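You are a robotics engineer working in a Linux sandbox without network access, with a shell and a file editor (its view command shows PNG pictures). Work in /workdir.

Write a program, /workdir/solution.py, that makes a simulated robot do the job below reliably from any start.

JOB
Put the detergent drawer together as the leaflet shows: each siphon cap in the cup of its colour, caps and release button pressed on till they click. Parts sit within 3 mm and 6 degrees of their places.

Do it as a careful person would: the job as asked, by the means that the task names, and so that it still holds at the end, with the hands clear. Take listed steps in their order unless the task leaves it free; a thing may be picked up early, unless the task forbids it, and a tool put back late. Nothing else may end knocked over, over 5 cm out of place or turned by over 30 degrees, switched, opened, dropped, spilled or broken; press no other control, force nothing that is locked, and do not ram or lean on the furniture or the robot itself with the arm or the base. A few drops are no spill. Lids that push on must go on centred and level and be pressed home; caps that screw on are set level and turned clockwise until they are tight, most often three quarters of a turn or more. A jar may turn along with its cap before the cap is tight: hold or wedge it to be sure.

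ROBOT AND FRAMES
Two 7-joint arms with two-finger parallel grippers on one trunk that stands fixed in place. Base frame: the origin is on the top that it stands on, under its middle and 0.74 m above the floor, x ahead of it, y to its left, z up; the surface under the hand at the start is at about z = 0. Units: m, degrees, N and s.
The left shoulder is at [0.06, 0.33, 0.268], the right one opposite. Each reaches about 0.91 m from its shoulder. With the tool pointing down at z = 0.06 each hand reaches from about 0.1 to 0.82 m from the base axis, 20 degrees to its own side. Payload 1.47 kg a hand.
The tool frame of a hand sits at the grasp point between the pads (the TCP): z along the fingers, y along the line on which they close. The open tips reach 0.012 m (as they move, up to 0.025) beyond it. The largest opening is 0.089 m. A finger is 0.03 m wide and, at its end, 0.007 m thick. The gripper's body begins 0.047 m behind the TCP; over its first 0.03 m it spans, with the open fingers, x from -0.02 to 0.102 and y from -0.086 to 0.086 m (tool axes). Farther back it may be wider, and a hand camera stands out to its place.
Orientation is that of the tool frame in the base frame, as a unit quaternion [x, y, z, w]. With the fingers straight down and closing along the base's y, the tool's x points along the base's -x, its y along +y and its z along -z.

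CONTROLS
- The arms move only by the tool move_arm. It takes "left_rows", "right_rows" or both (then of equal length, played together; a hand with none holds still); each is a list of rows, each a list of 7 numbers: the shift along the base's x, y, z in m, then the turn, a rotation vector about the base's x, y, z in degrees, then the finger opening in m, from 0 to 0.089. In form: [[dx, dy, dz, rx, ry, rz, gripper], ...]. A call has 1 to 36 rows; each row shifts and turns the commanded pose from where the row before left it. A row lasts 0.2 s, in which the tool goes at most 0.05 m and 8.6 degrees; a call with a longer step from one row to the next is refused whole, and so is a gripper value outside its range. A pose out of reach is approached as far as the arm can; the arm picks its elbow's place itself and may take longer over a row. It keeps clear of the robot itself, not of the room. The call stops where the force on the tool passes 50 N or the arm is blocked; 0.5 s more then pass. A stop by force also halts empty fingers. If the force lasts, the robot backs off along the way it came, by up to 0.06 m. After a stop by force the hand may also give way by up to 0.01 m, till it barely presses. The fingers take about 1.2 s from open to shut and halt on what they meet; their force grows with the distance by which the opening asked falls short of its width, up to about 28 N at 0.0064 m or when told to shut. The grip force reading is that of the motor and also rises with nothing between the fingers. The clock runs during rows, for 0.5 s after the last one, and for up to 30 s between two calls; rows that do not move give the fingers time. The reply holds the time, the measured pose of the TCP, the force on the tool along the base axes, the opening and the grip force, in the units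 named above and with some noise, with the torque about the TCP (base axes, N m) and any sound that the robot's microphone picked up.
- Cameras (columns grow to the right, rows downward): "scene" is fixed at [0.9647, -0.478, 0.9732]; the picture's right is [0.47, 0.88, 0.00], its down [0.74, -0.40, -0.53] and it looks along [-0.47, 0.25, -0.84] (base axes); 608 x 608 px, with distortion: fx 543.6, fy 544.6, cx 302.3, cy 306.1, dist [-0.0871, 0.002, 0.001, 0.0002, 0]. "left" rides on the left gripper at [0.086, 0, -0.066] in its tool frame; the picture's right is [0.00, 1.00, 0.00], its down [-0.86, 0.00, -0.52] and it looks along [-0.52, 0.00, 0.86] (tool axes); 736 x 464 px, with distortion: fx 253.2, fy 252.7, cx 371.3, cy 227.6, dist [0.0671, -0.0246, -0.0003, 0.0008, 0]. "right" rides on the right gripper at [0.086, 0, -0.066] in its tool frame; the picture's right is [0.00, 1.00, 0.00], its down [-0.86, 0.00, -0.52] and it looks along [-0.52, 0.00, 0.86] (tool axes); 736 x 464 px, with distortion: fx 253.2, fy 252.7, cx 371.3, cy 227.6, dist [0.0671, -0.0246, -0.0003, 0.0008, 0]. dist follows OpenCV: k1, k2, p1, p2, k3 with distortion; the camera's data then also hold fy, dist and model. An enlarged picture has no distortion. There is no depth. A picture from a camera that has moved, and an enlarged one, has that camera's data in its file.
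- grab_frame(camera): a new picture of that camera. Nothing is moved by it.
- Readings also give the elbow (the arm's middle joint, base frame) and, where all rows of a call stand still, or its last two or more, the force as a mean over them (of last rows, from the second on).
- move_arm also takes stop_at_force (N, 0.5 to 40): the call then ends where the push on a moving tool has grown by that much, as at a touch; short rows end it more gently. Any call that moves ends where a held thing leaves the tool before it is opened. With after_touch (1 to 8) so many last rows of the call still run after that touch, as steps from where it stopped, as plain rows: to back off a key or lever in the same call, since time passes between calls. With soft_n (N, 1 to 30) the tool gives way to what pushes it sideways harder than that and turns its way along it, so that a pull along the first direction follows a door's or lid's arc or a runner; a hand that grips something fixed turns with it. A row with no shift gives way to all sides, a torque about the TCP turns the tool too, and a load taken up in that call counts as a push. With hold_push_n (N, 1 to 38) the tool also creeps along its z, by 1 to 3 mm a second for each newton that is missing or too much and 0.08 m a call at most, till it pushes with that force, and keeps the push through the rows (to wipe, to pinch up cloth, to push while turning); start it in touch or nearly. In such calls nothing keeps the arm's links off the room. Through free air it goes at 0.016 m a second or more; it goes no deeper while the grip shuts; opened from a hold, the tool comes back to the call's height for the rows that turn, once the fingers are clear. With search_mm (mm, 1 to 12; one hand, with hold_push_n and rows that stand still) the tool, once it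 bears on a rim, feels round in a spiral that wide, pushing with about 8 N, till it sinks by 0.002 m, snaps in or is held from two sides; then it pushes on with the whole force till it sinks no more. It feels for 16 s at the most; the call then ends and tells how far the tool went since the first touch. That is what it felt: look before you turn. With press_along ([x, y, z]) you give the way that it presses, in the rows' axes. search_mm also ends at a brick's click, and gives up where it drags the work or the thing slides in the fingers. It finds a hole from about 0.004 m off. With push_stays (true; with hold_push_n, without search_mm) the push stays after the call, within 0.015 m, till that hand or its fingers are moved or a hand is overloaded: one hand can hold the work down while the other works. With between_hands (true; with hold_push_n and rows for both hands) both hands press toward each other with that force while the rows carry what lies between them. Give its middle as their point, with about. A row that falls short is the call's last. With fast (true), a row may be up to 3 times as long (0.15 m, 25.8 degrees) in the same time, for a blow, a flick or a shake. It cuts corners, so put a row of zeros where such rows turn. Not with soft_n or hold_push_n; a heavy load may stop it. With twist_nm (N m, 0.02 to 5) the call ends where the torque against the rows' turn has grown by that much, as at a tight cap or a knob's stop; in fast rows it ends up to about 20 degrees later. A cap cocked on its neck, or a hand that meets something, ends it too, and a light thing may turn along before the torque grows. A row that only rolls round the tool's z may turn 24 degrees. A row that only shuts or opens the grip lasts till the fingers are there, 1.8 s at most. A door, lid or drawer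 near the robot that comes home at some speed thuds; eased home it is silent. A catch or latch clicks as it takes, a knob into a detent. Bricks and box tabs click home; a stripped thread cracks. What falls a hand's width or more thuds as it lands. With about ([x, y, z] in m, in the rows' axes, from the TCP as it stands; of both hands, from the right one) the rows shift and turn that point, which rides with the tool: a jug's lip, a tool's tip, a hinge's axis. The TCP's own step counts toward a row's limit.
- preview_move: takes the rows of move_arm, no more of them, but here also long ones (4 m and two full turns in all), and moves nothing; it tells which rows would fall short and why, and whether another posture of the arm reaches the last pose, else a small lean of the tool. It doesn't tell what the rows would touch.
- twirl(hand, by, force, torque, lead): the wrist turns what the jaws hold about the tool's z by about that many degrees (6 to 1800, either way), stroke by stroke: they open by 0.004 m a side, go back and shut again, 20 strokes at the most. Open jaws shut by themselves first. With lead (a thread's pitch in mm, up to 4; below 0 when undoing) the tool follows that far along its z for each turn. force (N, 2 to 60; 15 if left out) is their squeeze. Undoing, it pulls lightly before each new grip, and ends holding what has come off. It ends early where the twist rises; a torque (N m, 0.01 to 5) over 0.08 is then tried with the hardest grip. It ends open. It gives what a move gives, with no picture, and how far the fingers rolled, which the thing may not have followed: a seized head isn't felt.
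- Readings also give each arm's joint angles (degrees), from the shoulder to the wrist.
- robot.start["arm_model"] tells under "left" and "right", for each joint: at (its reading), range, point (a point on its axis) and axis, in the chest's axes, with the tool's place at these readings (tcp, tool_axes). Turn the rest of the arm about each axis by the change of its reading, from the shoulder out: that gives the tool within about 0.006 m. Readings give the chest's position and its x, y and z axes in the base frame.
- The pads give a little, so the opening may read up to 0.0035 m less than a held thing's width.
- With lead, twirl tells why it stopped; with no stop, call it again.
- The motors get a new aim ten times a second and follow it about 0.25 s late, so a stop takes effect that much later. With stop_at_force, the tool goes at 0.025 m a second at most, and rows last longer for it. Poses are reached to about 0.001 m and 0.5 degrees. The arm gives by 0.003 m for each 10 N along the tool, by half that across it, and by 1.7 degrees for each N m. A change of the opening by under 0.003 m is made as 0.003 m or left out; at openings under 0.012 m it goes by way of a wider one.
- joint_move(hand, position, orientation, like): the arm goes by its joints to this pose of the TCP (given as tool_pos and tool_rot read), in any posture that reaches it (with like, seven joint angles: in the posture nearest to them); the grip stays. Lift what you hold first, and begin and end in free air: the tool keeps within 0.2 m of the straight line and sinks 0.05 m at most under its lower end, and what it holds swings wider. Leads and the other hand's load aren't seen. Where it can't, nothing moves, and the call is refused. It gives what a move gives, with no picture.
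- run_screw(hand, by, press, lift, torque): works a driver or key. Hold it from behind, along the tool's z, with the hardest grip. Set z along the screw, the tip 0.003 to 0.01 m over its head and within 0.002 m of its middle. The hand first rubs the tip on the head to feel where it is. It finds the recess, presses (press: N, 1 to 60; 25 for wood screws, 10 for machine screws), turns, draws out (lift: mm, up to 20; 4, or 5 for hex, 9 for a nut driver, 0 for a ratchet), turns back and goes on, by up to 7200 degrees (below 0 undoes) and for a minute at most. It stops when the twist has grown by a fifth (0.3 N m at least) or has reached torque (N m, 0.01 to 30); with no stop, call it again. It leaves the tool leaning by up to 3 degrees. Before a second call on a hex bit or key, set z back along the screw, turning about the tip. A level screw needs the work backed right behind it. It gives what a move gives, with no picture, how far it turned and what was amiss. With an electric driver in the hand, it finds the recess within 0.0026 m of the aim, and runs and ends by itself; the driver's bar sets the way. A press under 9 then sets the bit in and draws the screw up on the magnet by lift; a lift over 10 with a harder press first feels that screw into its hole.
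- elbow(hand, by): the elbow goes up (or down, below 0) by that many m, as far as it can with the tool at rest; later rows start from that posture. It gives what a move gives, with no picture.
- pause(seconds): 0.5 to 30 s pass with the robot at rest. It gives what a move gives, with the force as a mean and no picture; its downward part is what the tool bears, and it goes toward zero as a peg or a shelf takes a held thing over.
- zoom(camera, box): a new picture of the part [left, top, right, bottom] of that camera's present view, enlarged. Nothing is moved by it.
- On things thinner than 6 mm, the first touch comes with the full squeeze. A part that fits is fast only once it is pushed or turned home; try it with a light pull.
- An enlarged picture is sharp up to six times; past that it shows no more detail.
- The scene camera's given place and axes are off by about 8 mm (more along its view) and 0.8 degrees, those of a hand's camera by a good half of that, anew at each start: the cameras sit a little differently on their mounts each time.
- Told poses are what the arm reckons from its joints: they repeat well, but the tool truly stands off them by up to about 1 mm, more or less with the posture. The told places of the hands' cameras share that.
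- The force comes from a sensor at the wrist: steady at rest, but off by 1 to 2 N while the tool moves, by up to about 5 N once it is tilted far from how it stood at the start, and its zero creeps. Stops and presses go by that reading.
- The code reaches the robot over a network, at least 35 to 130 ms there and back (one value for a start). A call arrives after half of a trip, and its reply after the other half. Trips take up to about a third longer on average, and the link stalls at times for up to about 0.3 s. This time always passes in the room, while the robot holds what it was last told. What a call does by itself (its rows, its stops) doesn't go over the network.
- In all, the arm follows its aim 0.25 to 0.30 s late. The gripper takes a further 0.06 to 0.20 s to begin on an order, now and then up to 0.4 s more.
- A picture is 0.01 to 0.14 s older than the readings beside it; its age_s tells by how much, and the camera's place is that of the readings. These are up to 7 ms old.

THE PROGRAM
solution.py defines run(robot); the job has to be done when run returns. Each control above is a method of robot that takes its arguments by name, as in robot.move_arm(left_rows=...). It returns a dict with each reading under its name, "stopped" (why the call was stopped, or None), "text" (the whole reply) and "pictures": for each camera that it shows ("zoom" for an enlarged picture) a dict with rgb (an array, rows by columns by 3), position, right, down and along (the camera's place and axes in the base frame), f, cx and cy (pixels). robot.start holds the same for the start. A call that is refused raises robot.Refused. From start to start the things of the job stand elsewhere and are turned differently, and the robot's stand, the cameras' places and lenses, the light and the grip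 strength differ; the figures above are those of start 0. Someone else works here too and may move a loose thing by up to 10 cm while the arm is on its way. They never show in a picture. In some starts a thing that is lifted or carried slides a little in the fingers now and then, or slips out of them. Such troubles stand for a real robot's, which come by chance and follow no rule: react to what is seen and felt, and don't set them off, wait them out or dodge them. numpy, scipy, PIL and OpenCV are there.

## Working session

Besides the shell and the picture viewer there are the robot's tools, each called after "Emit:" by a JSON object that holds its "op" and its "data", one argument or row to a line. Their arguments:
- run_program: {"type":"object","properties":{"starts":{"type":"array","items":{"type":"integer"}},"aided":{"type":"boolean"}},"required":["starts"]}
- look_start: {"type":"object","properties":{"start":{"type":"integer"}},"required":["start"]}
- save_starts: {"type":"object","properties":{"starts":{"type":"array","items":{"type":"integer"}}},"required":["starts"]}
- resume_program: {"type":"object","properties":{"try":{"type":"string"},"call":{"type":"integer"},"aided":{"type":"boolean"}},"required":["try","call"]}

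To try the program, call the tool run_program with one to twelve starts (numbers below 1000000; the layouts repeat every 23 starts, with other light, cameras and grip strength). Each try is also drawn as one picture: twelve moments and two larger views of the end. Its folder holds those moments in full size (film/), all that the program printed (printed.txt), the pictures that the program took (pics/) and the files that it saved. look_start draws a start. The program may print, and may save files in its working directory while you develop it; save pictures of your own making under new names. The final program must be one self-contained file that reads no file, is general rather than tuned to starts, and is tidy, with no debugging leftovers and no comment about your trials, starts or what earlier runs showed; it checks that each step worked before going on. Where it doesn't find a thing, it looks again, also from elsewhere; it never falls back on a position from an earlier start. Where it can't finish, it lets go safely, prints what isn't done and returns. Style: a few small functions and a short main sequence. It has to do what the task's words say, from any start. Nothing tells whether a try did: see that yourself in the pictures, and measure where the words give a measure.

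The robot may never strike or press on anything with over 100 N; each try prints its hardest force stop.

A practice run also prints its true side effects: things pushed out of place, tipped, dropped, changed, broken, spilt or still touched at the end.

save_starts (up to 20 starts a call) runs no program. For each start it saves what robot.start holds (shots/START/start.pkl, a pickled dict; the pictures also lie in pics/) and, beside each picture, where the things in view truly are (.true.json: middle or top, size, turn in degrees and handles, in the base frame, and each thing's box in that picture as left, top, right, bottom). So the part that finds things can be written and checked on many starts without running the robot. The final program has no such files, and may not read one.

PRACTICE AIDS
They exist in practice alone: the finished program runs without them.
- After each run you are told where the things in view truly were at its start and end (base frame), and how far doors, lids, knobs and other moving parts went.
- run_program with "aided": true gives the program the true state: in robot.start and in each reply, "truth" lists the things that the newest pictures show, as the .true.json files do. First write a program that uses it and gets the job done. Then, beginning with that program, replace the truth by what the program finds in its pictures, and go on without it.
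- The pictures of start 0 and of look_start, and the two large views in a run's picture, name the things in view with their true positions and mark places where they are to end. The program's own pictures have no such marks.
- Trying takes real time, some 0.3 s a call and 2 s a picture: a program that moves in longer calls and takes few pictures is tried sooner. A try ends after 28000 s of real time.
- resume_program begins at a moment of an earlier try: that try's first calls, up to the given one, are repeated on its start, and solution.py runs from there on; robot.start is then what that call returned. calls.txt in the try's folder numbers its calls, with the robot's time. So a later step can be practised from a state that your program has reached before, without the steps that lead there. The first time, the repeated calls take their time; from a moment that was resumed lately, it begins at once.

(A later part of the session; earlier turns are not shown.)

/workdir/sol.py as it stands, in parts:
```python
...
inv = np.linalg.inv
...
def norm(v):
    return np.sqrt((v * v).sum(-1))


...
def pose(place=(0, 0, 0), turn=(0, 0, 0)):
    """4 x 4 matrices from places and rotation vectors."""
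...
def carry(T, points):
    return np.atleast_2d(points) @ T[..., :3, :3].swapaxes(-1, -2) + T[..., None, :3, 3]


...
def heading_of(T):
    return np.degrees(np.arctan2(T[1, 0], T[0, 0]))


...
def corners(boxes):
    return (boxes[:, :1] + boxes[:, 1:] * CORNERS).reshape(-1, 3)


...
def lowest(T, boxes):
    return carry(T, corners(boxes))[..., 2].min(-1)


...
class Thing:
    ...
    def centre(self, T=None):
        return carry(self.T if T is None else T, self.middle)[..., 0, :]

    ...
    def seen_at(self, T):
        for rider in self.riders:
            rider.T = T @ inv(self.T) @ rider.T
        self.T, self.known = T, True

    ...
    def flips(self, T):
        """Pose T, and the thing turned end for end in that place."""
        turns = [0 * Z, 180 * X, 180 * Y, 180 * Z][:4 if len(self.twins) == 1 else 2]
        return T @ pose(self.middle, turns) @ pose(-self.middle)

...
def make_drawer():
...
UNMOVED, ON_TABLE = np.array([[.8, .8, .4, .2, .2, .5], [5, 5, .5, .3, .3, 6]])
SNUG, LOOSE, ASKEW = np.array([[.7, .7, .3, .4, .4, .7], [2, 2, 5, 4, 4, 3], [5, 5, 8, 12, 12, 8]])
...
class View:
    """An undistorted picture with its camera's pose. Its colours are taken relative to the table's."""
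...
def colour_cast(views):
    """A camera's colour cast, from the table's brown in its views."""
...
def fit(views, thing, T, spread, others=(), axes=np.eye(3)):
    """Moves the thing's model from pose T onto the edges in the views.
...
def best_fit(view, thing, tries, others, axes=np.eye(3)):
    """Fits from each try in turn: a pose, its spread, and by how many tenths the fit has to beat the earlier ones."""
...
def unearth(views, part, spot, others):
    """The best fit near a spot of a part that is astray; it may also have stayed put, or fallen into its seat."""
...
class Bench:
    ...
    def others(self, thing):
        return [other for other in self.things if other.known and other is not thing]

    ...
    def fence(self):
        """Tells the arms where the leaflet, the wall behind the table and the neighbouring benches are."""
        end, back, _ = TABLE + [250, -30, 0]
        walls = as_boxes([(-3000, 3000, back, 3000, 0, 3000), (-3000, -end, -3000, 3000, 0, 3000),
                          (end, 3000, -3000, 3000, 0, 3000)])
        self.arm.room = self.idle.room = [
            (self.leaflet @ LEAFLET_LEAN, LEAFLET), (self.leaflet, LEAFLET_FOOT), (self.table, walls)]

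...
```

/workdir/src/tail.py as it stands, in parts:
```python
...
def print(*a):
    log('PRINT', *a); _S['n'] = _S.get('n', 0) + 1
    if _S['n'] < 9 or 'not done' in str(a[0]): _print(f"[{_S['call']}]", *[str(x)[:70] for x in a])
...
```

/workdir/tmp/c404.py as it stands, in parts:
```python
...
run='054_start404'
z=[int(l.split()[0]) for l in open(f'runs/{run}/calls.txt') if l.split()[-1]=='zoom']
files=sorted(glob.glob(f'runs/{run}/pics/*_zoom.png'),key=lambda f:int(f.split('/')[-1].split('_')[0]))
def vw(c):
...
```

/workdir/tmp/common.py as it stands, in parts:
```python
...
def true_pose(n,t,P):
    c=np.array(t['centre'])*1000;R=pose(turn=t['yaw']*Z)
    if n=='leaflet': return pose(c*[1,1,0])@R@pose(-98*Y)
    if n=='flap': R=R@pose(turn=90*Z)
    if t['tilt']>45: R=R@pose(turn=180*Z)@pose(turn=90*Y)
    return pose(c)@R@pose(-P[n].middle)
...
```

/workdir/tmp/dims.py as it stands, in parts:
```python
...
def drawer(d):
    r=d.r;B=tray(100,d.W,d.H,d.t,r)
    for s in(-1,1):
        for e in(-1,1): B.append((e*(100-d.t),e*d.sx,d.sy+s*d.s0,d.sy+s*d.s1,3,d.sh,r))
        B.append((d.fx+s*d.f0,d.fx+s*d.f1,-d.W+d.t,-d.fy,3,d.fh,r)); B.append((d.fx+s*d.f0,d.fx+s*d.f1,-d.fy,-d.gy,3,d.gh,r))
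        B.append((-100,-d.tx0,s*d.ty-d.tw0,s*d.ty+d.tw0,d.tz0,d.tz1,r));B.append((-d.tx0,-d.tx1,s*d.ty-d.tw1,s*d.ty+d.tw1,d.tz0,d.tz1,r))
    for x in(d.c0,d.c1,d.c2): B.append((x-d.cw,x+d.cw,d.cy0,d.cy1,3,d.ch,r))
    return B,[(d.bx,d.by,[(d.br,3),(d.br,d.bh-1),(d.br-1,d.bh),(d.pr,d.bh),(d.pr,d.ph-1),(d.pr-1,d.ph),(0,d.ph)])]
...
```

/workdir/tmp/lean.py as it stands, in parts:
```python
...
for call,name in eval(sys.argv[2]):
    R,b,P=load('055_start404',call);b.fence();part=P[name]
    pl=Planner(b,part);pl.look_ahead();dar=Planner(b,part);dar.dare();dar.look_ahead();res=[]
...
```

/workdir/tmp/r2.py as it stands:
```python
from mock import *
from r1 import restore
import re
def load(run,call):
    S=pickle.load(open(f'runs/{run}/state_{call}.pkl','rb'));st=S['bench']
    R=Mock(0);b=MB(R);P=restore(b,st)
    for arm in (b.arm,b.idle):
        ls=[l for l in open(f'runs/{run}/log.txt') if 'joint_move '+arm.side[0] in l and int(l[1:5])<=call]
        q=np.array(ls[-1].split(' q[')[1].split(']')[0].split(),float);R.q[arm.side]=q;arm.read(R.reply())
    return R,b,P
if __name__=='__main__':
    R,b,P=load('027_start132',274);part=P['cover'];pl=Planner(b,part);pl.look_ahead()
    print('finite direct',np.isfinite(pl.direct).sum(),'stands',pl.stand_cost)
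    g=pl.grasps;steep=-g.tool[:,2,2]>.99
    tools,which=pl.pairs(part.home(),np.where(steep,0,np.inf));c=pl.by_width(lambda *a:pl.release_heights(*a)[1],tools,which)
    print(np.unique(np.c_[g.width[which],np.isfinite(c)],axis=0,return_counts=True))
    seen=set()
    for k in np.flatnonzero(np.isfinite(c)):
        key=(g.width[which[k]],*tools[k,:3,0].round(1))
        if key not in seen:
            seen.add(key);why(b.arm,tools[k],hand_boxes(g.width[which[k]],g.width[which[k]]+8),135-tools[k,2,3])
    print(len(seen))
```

View /workdir/tmp/v1.png

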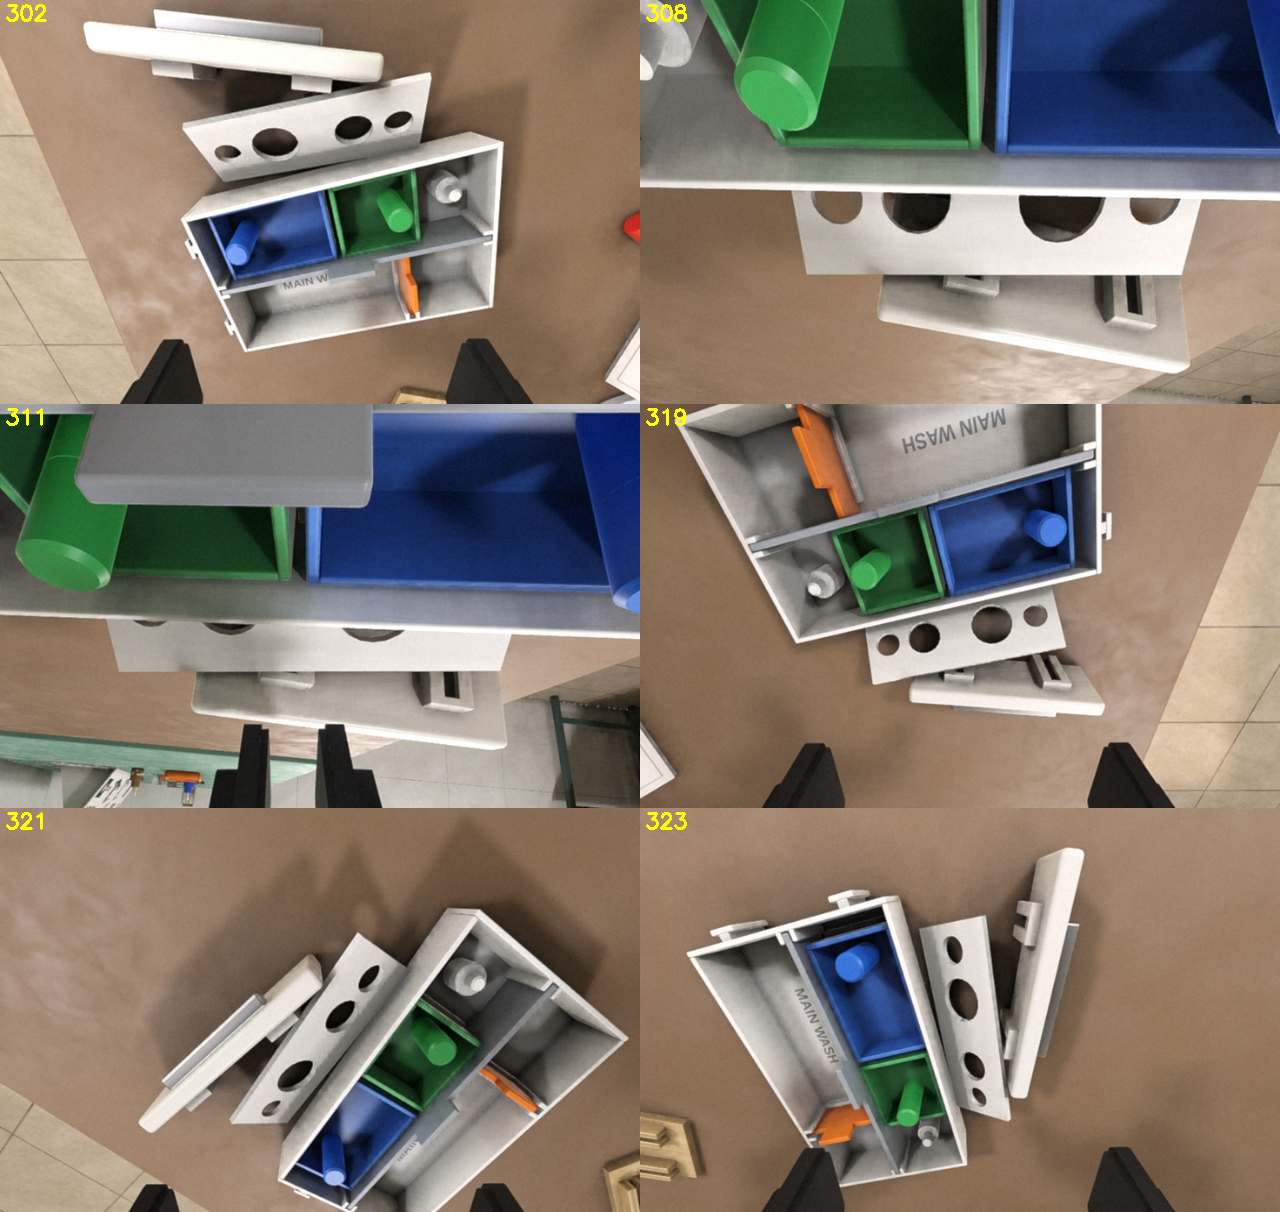

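View /workdir/tmp/v.png

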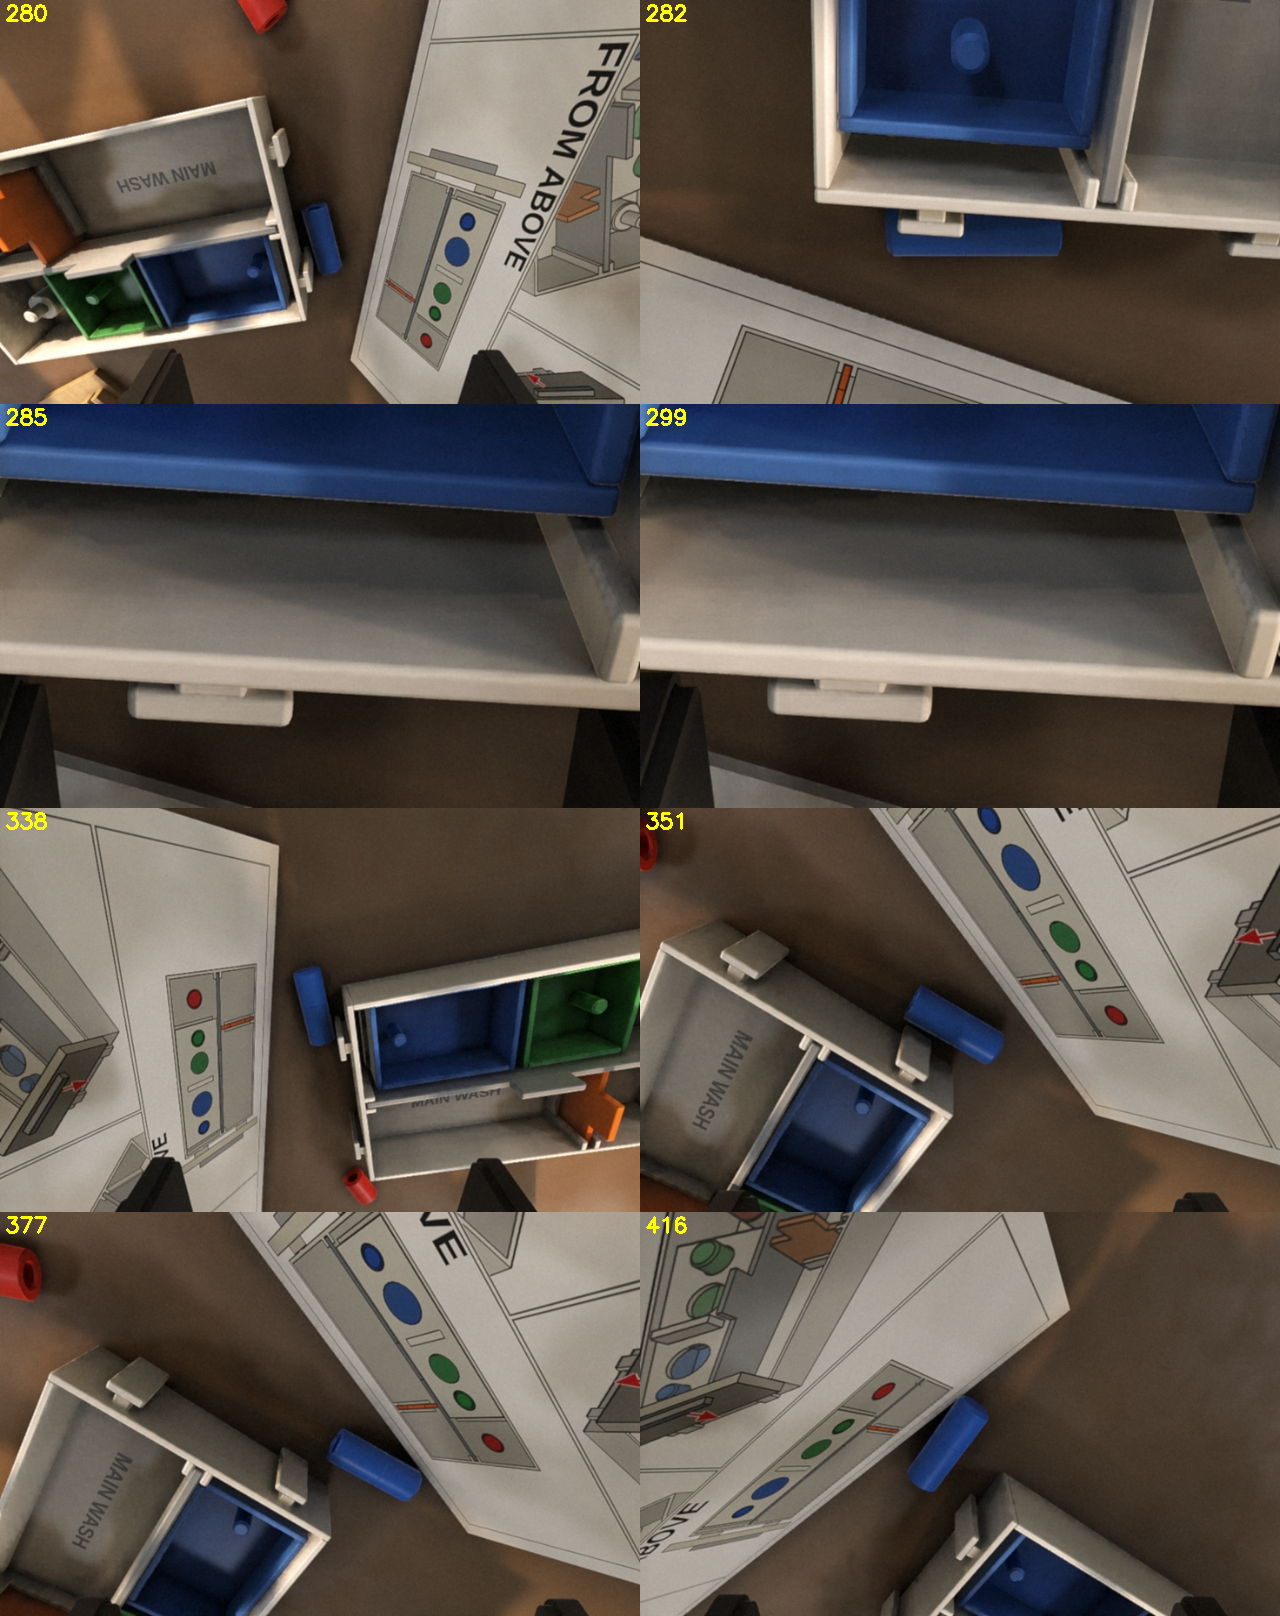

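```bash
cd /workdir && sed -n 1,20p src/c_vision.py; sed -n 213,435p src/c_vision.py; for s in 334 311 357; do ls -d runs/*start$s/state_* 2>/dev/null | tr '\n' ' '; done
```

```text
# ---------------------------------------------------------------- seeing

# Colours are the logarithms of red and blue over green. HUES gives each strong colour's hue and least saturation.
TABLE_TINT, BROWN, ASIDE = np.array([[.19, -.22], [2.25, -2.6], [.76, .65]])
HUES = {'blue': (137, .3), 'green': (-142, .35), 'red': (-2, .6), 'orange': (-63, .75)}
# How far a pose may be off, in shift and turn.
UNMOVED, ON_TABLE = np.array([[.8, .8, .4, .2, .2, .5], [5, 5, .5, .3, .3, 6]])
SNUG, LOOSE, ASKEW = np.array([[.7, .7, .3, .4, .4, .7], [2, 2, 5, 4, 4, 3], [5, 5, 8, 12, 12, 8]])
GRIPPED, SLID = np.array([[1, .7, .4, 1, 2, 1], [1, .7, 3, 1, 2, 1]])
SHIFTED, SWUNG = np.array([[5, 1.5, 6, 3, 10, 3], [10, 2, 10, 4, 25, 4]])
SEEN, EVIDENT = .62, 90
TABLE = np.array([720, 422, 0])  # half its length and depth
LEAFLET_LEAN = pose(turn=-30 * X)
LEAFLET = as_boxes([(-210, 210, 0, 8, 0, 305), (-130, 130, 0, 150, 0, 305)])
LEAFLET_FOOT = as_boxes([(-207, 207, 0, 190, -20, -2)])
Fit = namedtuple('Fit', 'T quality evidence')


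class Edges:
    """The edges of a thing and its riders as they should show in a view, and the picture's own edges across them."""

    def __init__(self, view, thing, T, others):
        self.view, members, eye = view, [thing, *thing.riders], view.T[:3, 3]
        self.colour = np.max([view.may_show(colour) for colour in {member.colour for member in members}], 0)
        poses = {other: other.T for other in others} | {thing: T}
        poses |= {rider: T @ inv(thing.T) @ rider.T for rider in thing.riders}
        seen = [member.edges_seen(poses[member], eye) for member in members]
        owners = np.repeat(members, [len(points) for points, *_ in seen])
        points, tangents, normals, outline = map(np.concatenate, zip(*seen))
        shown = view.sample(view.clear, view.project(points)) & (points[:, 2] > thing.sunk)
        for other, there in poses.items():
            covered = hidden(carry(inv(there), points), carry(inv(there), eye)[0], other.cores).any(1)
            shown &= (owners == other) | ~covered
        self.share = shown.mean()
        self.points = points[shown]
        self.pixels = view.project(self.points)
        self.stretch = view.project(self.points + tangents[shown]) - self.pixels
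        self.along, self.weights = unit(self.stretch), norm(self.stretch) * np.where(outline[shown], 1, .5)
        self.across = self.along[:, ::-1] * [1, -1]
        outward = view.project(self.points + normals[shown]) - self.pixels
        self.across *= np.where((outward * self.across).sum(1) < 0, -1, 1)[:, None]

    def slopes(self, about):
        """How far each point moves across its edge, in pixels, for a shift and a turn of the thing."""
        view = self.view
        depth = carry(inv(view.T), self.points)[:, 2:]
        slope = np.c_[view.focal * self.across, -((self.pixels - view.middle) * self.across).sum(1)]
        slope = slope / depth @ view.T[:3, :3].T
        return np.c_[slope, np.radians(np.cross(self.points - about, slope))]

    def peaks(self, reach):
        """The strength and the exact offset of the picture's edges within reach pixels of each point."""
        offsets = np.arange(-reach - 4, reach + 5)
        line = self.pixels[:, None] + self.across[:, None] * offsets[:, None]

        def read(image, aside):
            pixels = np.float32(line + aside * self.along[:, None])
            return cv2.remap(image, pixels, None, cv2.INTER_LINEAR, borderMode=cv2.BORDER_REPLICATE)

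        colour = sum(read(self.view.rgb, aside) for aside in (-2, 0, 2)) / 3
        rise = norm(colour[:, 4:-2] - colour[:, 2:-4]) * 90 / (colour[:, 3:-3].max(2) + 40)
        before, here, after = rise[:, :-2], rise[:, 1:-1], rise[:, 2:]
        strength = np.clip((here - 1.5) / (here + 2), 0, 1) * (here >= before) * (here > after)
        exact = offsets[4:-4] + np.clip((before - after) / np.minimum(2 * (before + after - 2 * here), -1e-6), -.5, .5)
        coloured = np.minimum(1, 2 * read(self.colour, 0))
        return strength * (.4 + .6 * np.maximum(coloured[:, 1:-7], coloured[:, 3:-5])), exact


def fit(views, thing, T, spread, others=(), axes=np.eye(3)):
    """Moves the thing's model from pose T onto the edges in the views.

    spread tells how far T may be off in shift and turn along the axes. The answer holds the pose, the share of the
    model's edges that was found, and the evidence: the length found, less the length missed.
    """
    start, about, state = T, thing.centre(T), np.zeros(6)
    basis = np.kron(np.eye(2), axes) * spread
    scale = np.mean([view.scale(about) for view in views])
    close = max(1.2, .3 * scale)
    for search in (1, .3, 0, 0, 0):
        sides = [edges for view in views if len((edges := Edges(view, thing, T, others)).points) > 14]
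        if not sides:
            return Fit(start, 0, -1000)
        J = np.vstack([edges.slopes(thing.centre(T)) for edges in sides]) @ basis
        lengths = np.concatenate([edges.weights for edges in sides])
        reach = int(np.clip(2.5 * search * norm(J).max(), 3 * close, 110))
        strength, offsets = map(np.vstack, zip(*[edges.peaks(reach) for edges in sides]))
        rows, weights = np.arange(len(J)), lengths / lengths.sum()
        if search:
            widths = np.geomspace(max(close, reach / 9), close, 5)
            blurred = [np.minimum(1, 2.5 * w * cv2.GaussianBlur(np.float32(strength), (6 * int(w) + 3, 1), w))
                       for w in widths]
            scatters = [np.linalg.cholesky(inv(np.eye(6) * 4 + J.T * weights @ J / w ** 2)).T for w in widths[:-1]]

            def score(steps, stage):
                found = blurred[stage][rows, np.clip(np.rint(steps @ J.T) + reach, 0, 2 * reach).astype(int)]
                return found @ weights - .004 * ((state + steps) ** 2).sum(1)

            step = anneal(score, search * chance.normal(size=(1200, 6)) * chance.random((1200, 1)) ** .3, scatters, 300)
        else:
            nearest = (strength * np.exp(-(offsets / (2 * close)) ** 2)).argmax(1)
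            strength, offsets, step = strength[rows, nearest], offsets[rows, nearest], np.zeros(6)
            for _ in range(4):
                trust = 200 / close ** 2 * weights * strength / (1 + (1.5 * (offsets - J @ step) / close) ** 2)
                step = np.linalg.solve(J.T * trust @ J + np.eye(6), J.T * trust @ offsets - state)
            quality = weights @ (np.minimum(1, 2 * strength) * (abs(offsets - J @ step) < close))
        state += step
        T = moved(start, *(basis @ state).reshape(2, 3), about)
    return Fit(T, quality * min(1, max(edges.share for edges in sides) / .2), (2 * quality - 1) * lengths.sum() / scale)


def convincing(found):
    """Whether a fit shows the thing; where much of it is in view, a smaller share of its edges will do."""
    return found.quality > SEEN or found.quality > SEEN - .08 and found.evidence > 2 * EVIDENT


def best_fit(view, thing, tries, others, axes=np.eye(3)):
    """Fits from each try in turn: a pose, its spread, and by how many tenths the fit has to beat the earlier ones."""
    best = None
    for T, spread, margin in tries:
        found = fit([view], thing, T, spread, others, axes)
        if best is None or found.evidence > best.evidence + margin * (abs(best.evidence) / 10 + 6):
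            best = found
        if best.quality > .93:
            break
    return best


def recognise(views, thing, spot, spread, others):
    """The fitted poses of the thing near a spot with their qualities, best first."""
    fits = [fit(views, thing, T, spread, others) for T in guesses(views[-1], thing, spot, others)]
    return sorted(fits, key=lambda found: -found.evidence)


class Search:
    """Looks for a part that may lie in any way on or in the known things, by the edges that they do not explain."""

    def __init__(self, views, part, spot, others):
        self.views, self.part, self.spot, self.others = views, part, spot, others
        self.origin = spot[:2] - 250
        self.ground = np.zeros((500, 500), 'f4')
        solids = [carry(other.T, solid) for other in others for solid in other.solids]
        for solid in sorted(solids, key=lambda solid: solid[:, 2].max()):
            hull = cv2.convexHull(np.int32((solid[:, :2] - self.origin) * 8))
            cv2.fillConvexPoly(self.ground, hull, solid[:, 2].max(), shift=3)
        self.shades = [self.shade(view.T[:3, 3]) for view in views]
        self.distances = [self.edge_distances(view) for view in views]
        self.skin = part.edges[:, :3] + part.edges[:, 12:13] * unit(part.edges[:, 6:9] + part.edges[:, 9:12])

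    def at(self, chart, points):
        x, y = np.moveaxis(np.clip(points[..., :2] - self.origin + .5, 0, 499).astype(int), -1, 0)
        return chart[y, x]

    def shade(self, eye):
        """Up to what height each place is hidden from the eye."""
        ground = cv2.erode(self.ground, np.ones((2, 2)))
        levels = []
        for share in np.arange(.01, 64 / eye[2], .005):
            toward_eye = np.c_[(1 - share) * np.eye(2), share * (eye[:2] - self.origin)]
            heights = cv2.warpAffine(ground, toward_eye, ground.shape, flags=cv2.WARP_INVERSE_MAP)
            levels.append((heights - share * eye[2]) / (1 - share))
        return np.max(levels, 0)

    def edge_distances(self, view):
        """For eight directions: how far each pixel is from an unexplained edge of the part's colour running so."""
        rgb, scale = cv2.GaussianBlur(view.rgb, (0, 0), .8), view.scale(self.spot)
        slopes = np.array([cv2.Sobel(rgb, -1, k, 1 - k) for k in (1, 0)]) * 500 / (rgb.max(2, keepdims=True) + 40)
        dx, dy = np.take_along_axis(slopes, (slopes ** 2).sum(0).argmax(2)[None, ..., None], 3)[..., 0]
        found = (cv2.Canny(np.int16(dx), np.int16(dy), 30, 55, L2gradient=True) > 0) & view.clear
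        found &= cv2.dilate(view.may_show(self.part.colour), np.ones((7, 7))) > .3
        near = [other for other in self.others if norm(other.centre() - self.spot) < 300]
        known = [Edges(view, other, other.T, self.others) for other in near]
        distances = []
        for x, y in spins(22.5)[:8, :2, 0]:
            explained = np.zeros(found.shape, 'u1')
            for edges in known:
                ends = edges.pixels[:, None] + edges.stretch[:, None] * [[-.6], [.6]]
                ends = np.int32(ends[abs(edges.along @ [x, y]) > .9] + .5)
                cv2.polylines(explained, list(ends), False, 1, int(scale) + 2)
            wanted = found & (abs(dx * x + dy * y) < .3 * np.hypot(dx, dy)) & (explained == 0)
            distances.append(cv2.distanceTransform(np.uint8(~wanted), cv2.DIST_L2, 3) / scale)
        return np.minimum(distances, 100)

    def landed(self, T):
        """The poses moved up or down till the part just touches what lies under it."""
        points = carry(T, self.skin)
        return raised(T, (self.at(self.ground, points) - points[..., 2]).max(-1))

    def nudged(self, T, shift, turn):
        """The poses changed at random by about a shift, and by a turn that moves the part's ends about so far."""
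        middle, half = self.part.outer[0]
        turns = chance.normal(size=T.shape[:-2] + (3,)) * np.degrees(turn / np.sqrt(half @ half - half ** 2))
        return self.landed(pose(chance.normal(size=turns.shape) * shift) @ T @ pose(middle, turns) @ pose(-middle))

    def score(self, T, blur, rows):
        """For each pose: the length of the part's edges that the views show, less some for those that they miss."""
        total = -.5 * self.part.centre(T)[:, 2]
        for view, shade, distances in zip(self.views, self.shades, self.distances):
            points, _, outline, shown = self.part.edges_facing(carry(inv(T), view.T[:3, 3]), rows)
            points = carry(T, points)
            pixels = view.project(points)
            stretch = view.project(points + self.part.edges[rows, 3:6] @ T[:, :3, :3].swapaxes(1, 2)) - pixels
            shown &= view.sample(view.clear, pixels) & (points[..., 2] > self.at(shade, points))
            x, y = np.moveaxis(np.clip(pixels + .5, 0, view.size - 1).astype(int), -1, 0)
            way = np.rint(np.arctan2(stretch[..., 1], stretch[..., 0]) * 8 / np.pi).astype(int) % 8
            match = np.exp(-(distances[way, y, x] / blur) ** 2) - .3
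            total += (shown * (1 + outline) * norm(stretch) * match).sum(1) / view.scale(self.spot)
        return total

    def candidates(self, count=16000):
        """A few likely poses: many are strewn about and let settle, then the better ones climb toward the edges."""
        part = self.part
        rests = np.array([pose(), *part.rests])
        T = pose(turn=chance.uniform(0, 360, (count, 1)) * Z) @ rests[chance.integers(len(rests), size=count)]
        T = self.nudged(pose(self.spot + chance.normal(size=(count, 3)) * 40 - part.centre(T)) @ T, 0, 10)
        for turn in (12, 8, 6, 4):
            lower = self.nudged(T, 0, turn)
            T = np.where((part.centre(lower)[:, 2] < part.centre(T)[:, 2])[:, None, None], lower, T)
        broods = T[:, None]
        for blur, keep in zip(np.geomspace(9, 1.3, 12), np.geomspace(500, 30, 12).astype(int)):
            rows = chance.permutation(len(part.edges))[:130]
            T = broods.reshape(-1, 4, 4)
            scores = np.concatenate([self.score(T[k:k + 500], blur, rows) for k in range(0, len(T), 500)])
            scores = scores.reshape(len(broods), -1)
            best = broods[np.arange(len(broods)), scores.argmax(1)][np.argsort(-scores.max(1))[:keep], None]
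            broods = np.concatenate([best, self.nudged(np.repeat(best, 3000 // keep, 1), blur / 2.5, blur / 2.5)], 1)
        chosen, marks = [], part.middle + [0 * Z, 9 * Z]
        for T in best[:, 0]:
            if len(chosen) < 5 and all(norm(carry(T - old, marks)).max() > 4 for old in chosen):
                chosen.append(T)
        return chosen


def unearth(views, part, spot, others):
    """The best fit near a spot of a part that is astray; it may also have stayed put, or fallen into its seat."""
    tries = [(T, LOOSE) for T in Search(views, part, spot, others).candidates()]
    tries += [(T, ON_TABLE) for T in [part.T, *guesses(views[-1], part, spot, others)[:6]]]
    if norm(part.centre(part.home()) - spot) < 150:
        tries += [(part.home(), SNUG), (raised(part.home(), 6), LOOSE), (raised(part.home(), part.entry / 2), LOOSE)]
    best = max((fit(views, part, T, spread, others) for T, spread in tries), key=lambda found: found.evidence)
    flipped = [fit(views, part, T, LOOSE, others) for T in part.flips(best.T)]
    return max(best, *flipped, key=lambda found: found.evidence)
runs/052_start334/state_122.pkl runs/052_start334/state_146.pkl runs/052_start334/state_194.pkl runs/052_start334/state_245.pkl runs/052_start334/state_268.pkl runs/052_start334/state_320.pkl runs/052_start334/state_40.pkl runs/052_start334/state_66.pkl runs/052_start334/state_98.pkl 
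```

```bash
cd /workdir && cat > tmp/rb.py <<'EOF'
from r2 import *
import json
class Run:
    def __init__(s,run):
        s.z=[int(l.split()[0]) for l in open(f'runs/{run}/calls.txt') if l.split()[-1]=='zoom']
        s.files=sorted(glob.glob(f'runs/{run}/pics/*_zoom.png'),key=lambda f:int(f.split('/')[-1].split('_')[0]))
        s.mount,s.cast=np.eye(4),0
    def vw(s,c):
        f=s.files[s.z.index(c)];j=json.load(open(f[:-4]+'.json'));j['rgb']=cv2.imread(f)[...,::-1]
        v=View(j,s.mount,s.cast);v.raw=j['rgb'];return v
def tp(P,n,x,y,z,yaw,tilt=0): return true_pose(n,dict(centre=np.array([x,y,z])/1000,yaw=yaw,tilt=tilt),P)
def rebuild(run,srun,scall,d0,d1):
    R,b,P=load(srun,scall);b.fence();r=Run(run);key=f'tmp/rb_{run}.pkl'
    if not os.path.exists(key):
        r.cast=colour_cast([r.vw(c) for c in r.z[1:6:2]]);dr=make_drawer();T0=tp(P,'drawer',*d0);marks=corners(dr.outer);S=[]
        for c in r.z[7:16]:
            v=r.vw(c);f=best_fit(v,dr,[(T0,np.array([8,8,6,2,2,3]),0)]*3,[])
            if f.quality>.75 and norm(v.T[:3,3]-dr.centre(T0))<290: S.append((v.told,carry(inv(v.T)@f.T,marks)))
        def errors(x):
            placed=carry(pose(x[6:9],x[9]*Z),marks)
            return np.concatenate([*[(carry(t@pose(x[:3],x[3:6]),s)-placed).ravel() for t,s in S],x[:3]/10,x[3:6],x[8:9]*3])
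        x=least_squares(errors,[0]*6+[*T0[:2,3],0,heading_of(T0)]).x;print('views',len(S),x,abs(errors(x)[:-7]).max())
        pickle.dump((pose(x[:3],x[3:6]),r.cast),open(key,'wb'))
    r.mount,r.cast=b.arm.mount,b.arm.cast=pickle.load(open(key,'rb'))
    b.drawer.seen_at(tp(P,'drawer',*d1));return R,b,P,r
def s426(): return rebuild('058_start426','052_start334',245,(482,-254,23,-122),(488,-252,23,-122))
def s427(): return rebuild('058_start427','055_start404',174,(382,-265,23,-124),(383,-265,23,-124))
EOF
cat > tmp/c426.py <<'EOF'
from rb import *
R,b,P,r=s426();part=P['cover'];part.known=False
print([t.name for t in b.drawer.riders],[(t.name,t.centre().round()) for t in b.things if t.known and t not in b.drawer.riders])
for cs in ((302,304,306),(319,321,323),(324,326,328)):
    V=[r.vw(c) for c in cs];b.drawer.seen_at(fit(V,b.drawer,b.drawer.T,ON_TABLE*.6,b.others(b.drawer)).T)
    f=unearth(V,part,np.array([567,-295,18.]),b.others(part));print(cs,round(f.quality,2),round(f.evidence),part.centre(f.T),'z',f.T[:3,2],'x',f.T[:3,0])
    for T in part.flips(f.T):
        g=fit(V,part,T,LOOSE,b.others(part));print('   flip',round(g.quality,2),round(g.evidence),part.centre(g.T),'z',g.T[:3,2],'low',lowest(g.T,part.boxes).round(1))
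    pickle.dump((f.T,b.drawer.T),open(f'tmp/cover426_{cs[0]}.pkl','wb'))
EOF
cat > tmp/c427.py <<'EOF'
from rb import *
R,b,P,r=s427();part=P['blue cap'];part.known=False
print([t.name for t in b.drawer.riders],[(t.name,t.centre().round()) for t in b.things if t.known and t not in b.drawer.riders],b.leaflet[:3,3])
out={}
for cs in ((276,278,280),(334,336,338),(373,375,377),(412,414,416)):
    V=[r.vw(c) for c in cs];b.drawer.seen_at(fit(V,b.drawer,b.drawer.T,ON_TABLE*.6,b.others(b.drawer)).T)
    f=unearth(V,part,np.array([470,-185,18.]),b.others(part));print(cs,round(f.quality,2),round(f.evidence),part.centre(f.T),'z',f.T[:3,2],'in leaflet',carry(inv(b.leaflet),part.centre(f.T)))
    out[cs[0]]=f.T
pickle.dump((out,b.drawer.T),open('tmp/cap427.pkl','wb'))
EOF
(timeout 400 python3 tmp/c426.py > tmp/la.txt 2>&1 & timeout 400 python3 tmp/c427.py > tmp/lb.txt 2>&1; wait); cat tmp/la.txt tmp/lb.txt
```

```text
views 4 [  -2.43    0.32    2.5    -0.03    0.08   -0.02  479.06 -257.51    0.01 -121.91] 0.6306988027840958
['divider', 'flap', 'blue cup', 'green cup', 'blue cap', 'green cap'] [('drawer', array([ 488., -252.,   23.])), ('block', array([ 240., -132.,   10.])), ('button', array([ 327., -430.,    9.])), ('front', array([ 615., -300.,   28.]))]
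(302, 304, 306) 0.83 1112 [ 565.71 -296.5    19.04] z [ 0.49 -0.41 -0.77] x [-0.57 -0.82  0.07]
   flip 0.83 1122 [ 565.7  -296.5    19.05] z [ 0.49 -0.41 -0.77] low 0.8
   flip 0.71 749 [ 558.85 -290.68   29.81] z [-0.48  0.41  0.77] low 1.1
   flip 0.67 625 [ 558.89 -290.86   29.82] z [-0.49  0.41  0.77] low 1.2
   flip 0.72 730 [ 565.76 -296.54   19.08] z [ 0.49 -0.41 -0.77] low 0.2
(319, 321, 323) 0.85 1318 [ 565.54 -296.65   18.97] z [ 0.49 -0.41 -0.77] x [-0.57 -0.82  0.07]
   flip 0.85 1333 [ 565.52 -296.64   18.98] z [ 0.49 -0.41 -0.77] low 0.7
   flip 0.42 -321 [ 560.57 -293.08   24.67] z [-0.55  0.34  0.77] low 0.5
   flip 0.29 -758 [ 564.91 -295.15   16.99] z [-0.41  0.45  0.79] low -15.6
   flip 0.7 747 [ 565.62 -296.73   19.06] z [ 0.49 -0.41 -0.77] low 0.2
(324, 326, 328) 0.84 1279 [ 565.57 -296.78   18.8 ] z [ 0.49 -0.41 -0.77] x [-0.57 -0.82  0.07]
   flip 0.82 1206 [ 565.57 -296.79   18.79] z [ 0.49 -0.41 -0.77] low 0.5
   flip 0.73 943 [ 558.71 -291.11   29.54] z [-0.49  0.41  0.77] low 0.9
   flip 0.44 -242 [ 560.13 -291.93   27.72] z [-0.43  0.37  0.82] low 0.2
   flip 0.68 665 [ 565.66 -296.88   18.86] z [ 0.49 -0.41 -0.77] low 0.0
views 4 [  -3.      6.71    0.79   -0.07   -0.15   -0.05  380.03 -265.45   -0.   -124.18] 0.4303546074931859
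['divider', 'flap', 'blue cup', 'green cup'] [('drawer', array([ 383., -265.,   23.])), ('block', array([ 478., -457.,   10.])), ('green cap', array([ 581., -608.,    8.])), ('cover', array([210.,  33.,   9.])), ('button', array([ 356., -122.,    9.])), ('front', array([ 150., -117.,   29.]))] [422.78 -75.74   0.08]
(276, 278, 280) 0.87 293 [ 467.26 -183.93    7.81] z [ 0.86 -0.51  0.  ] in leaflet [[112.14 -33.24   7.87]]
(334, 336, 338) 0.78 236 [ 489.6  -197.9     6.77] z [-0.84  0.54 -0.01] in leaflet [[137.04 -24.61   6.86]]
(373, 375, 377) 0.69 176 [ 507.69 -202.97    7.5 ] z [ 0.87 -0.5   0.  ] in leaflet [[152.33 -13.7    7.61]]
(412, 414, 416) 0.83 279 [ 503.28 -191.      7.78] z [ 0.82 -0.57 -0.  ] in leaflet [[140.25  -9.61   7.87]]
```

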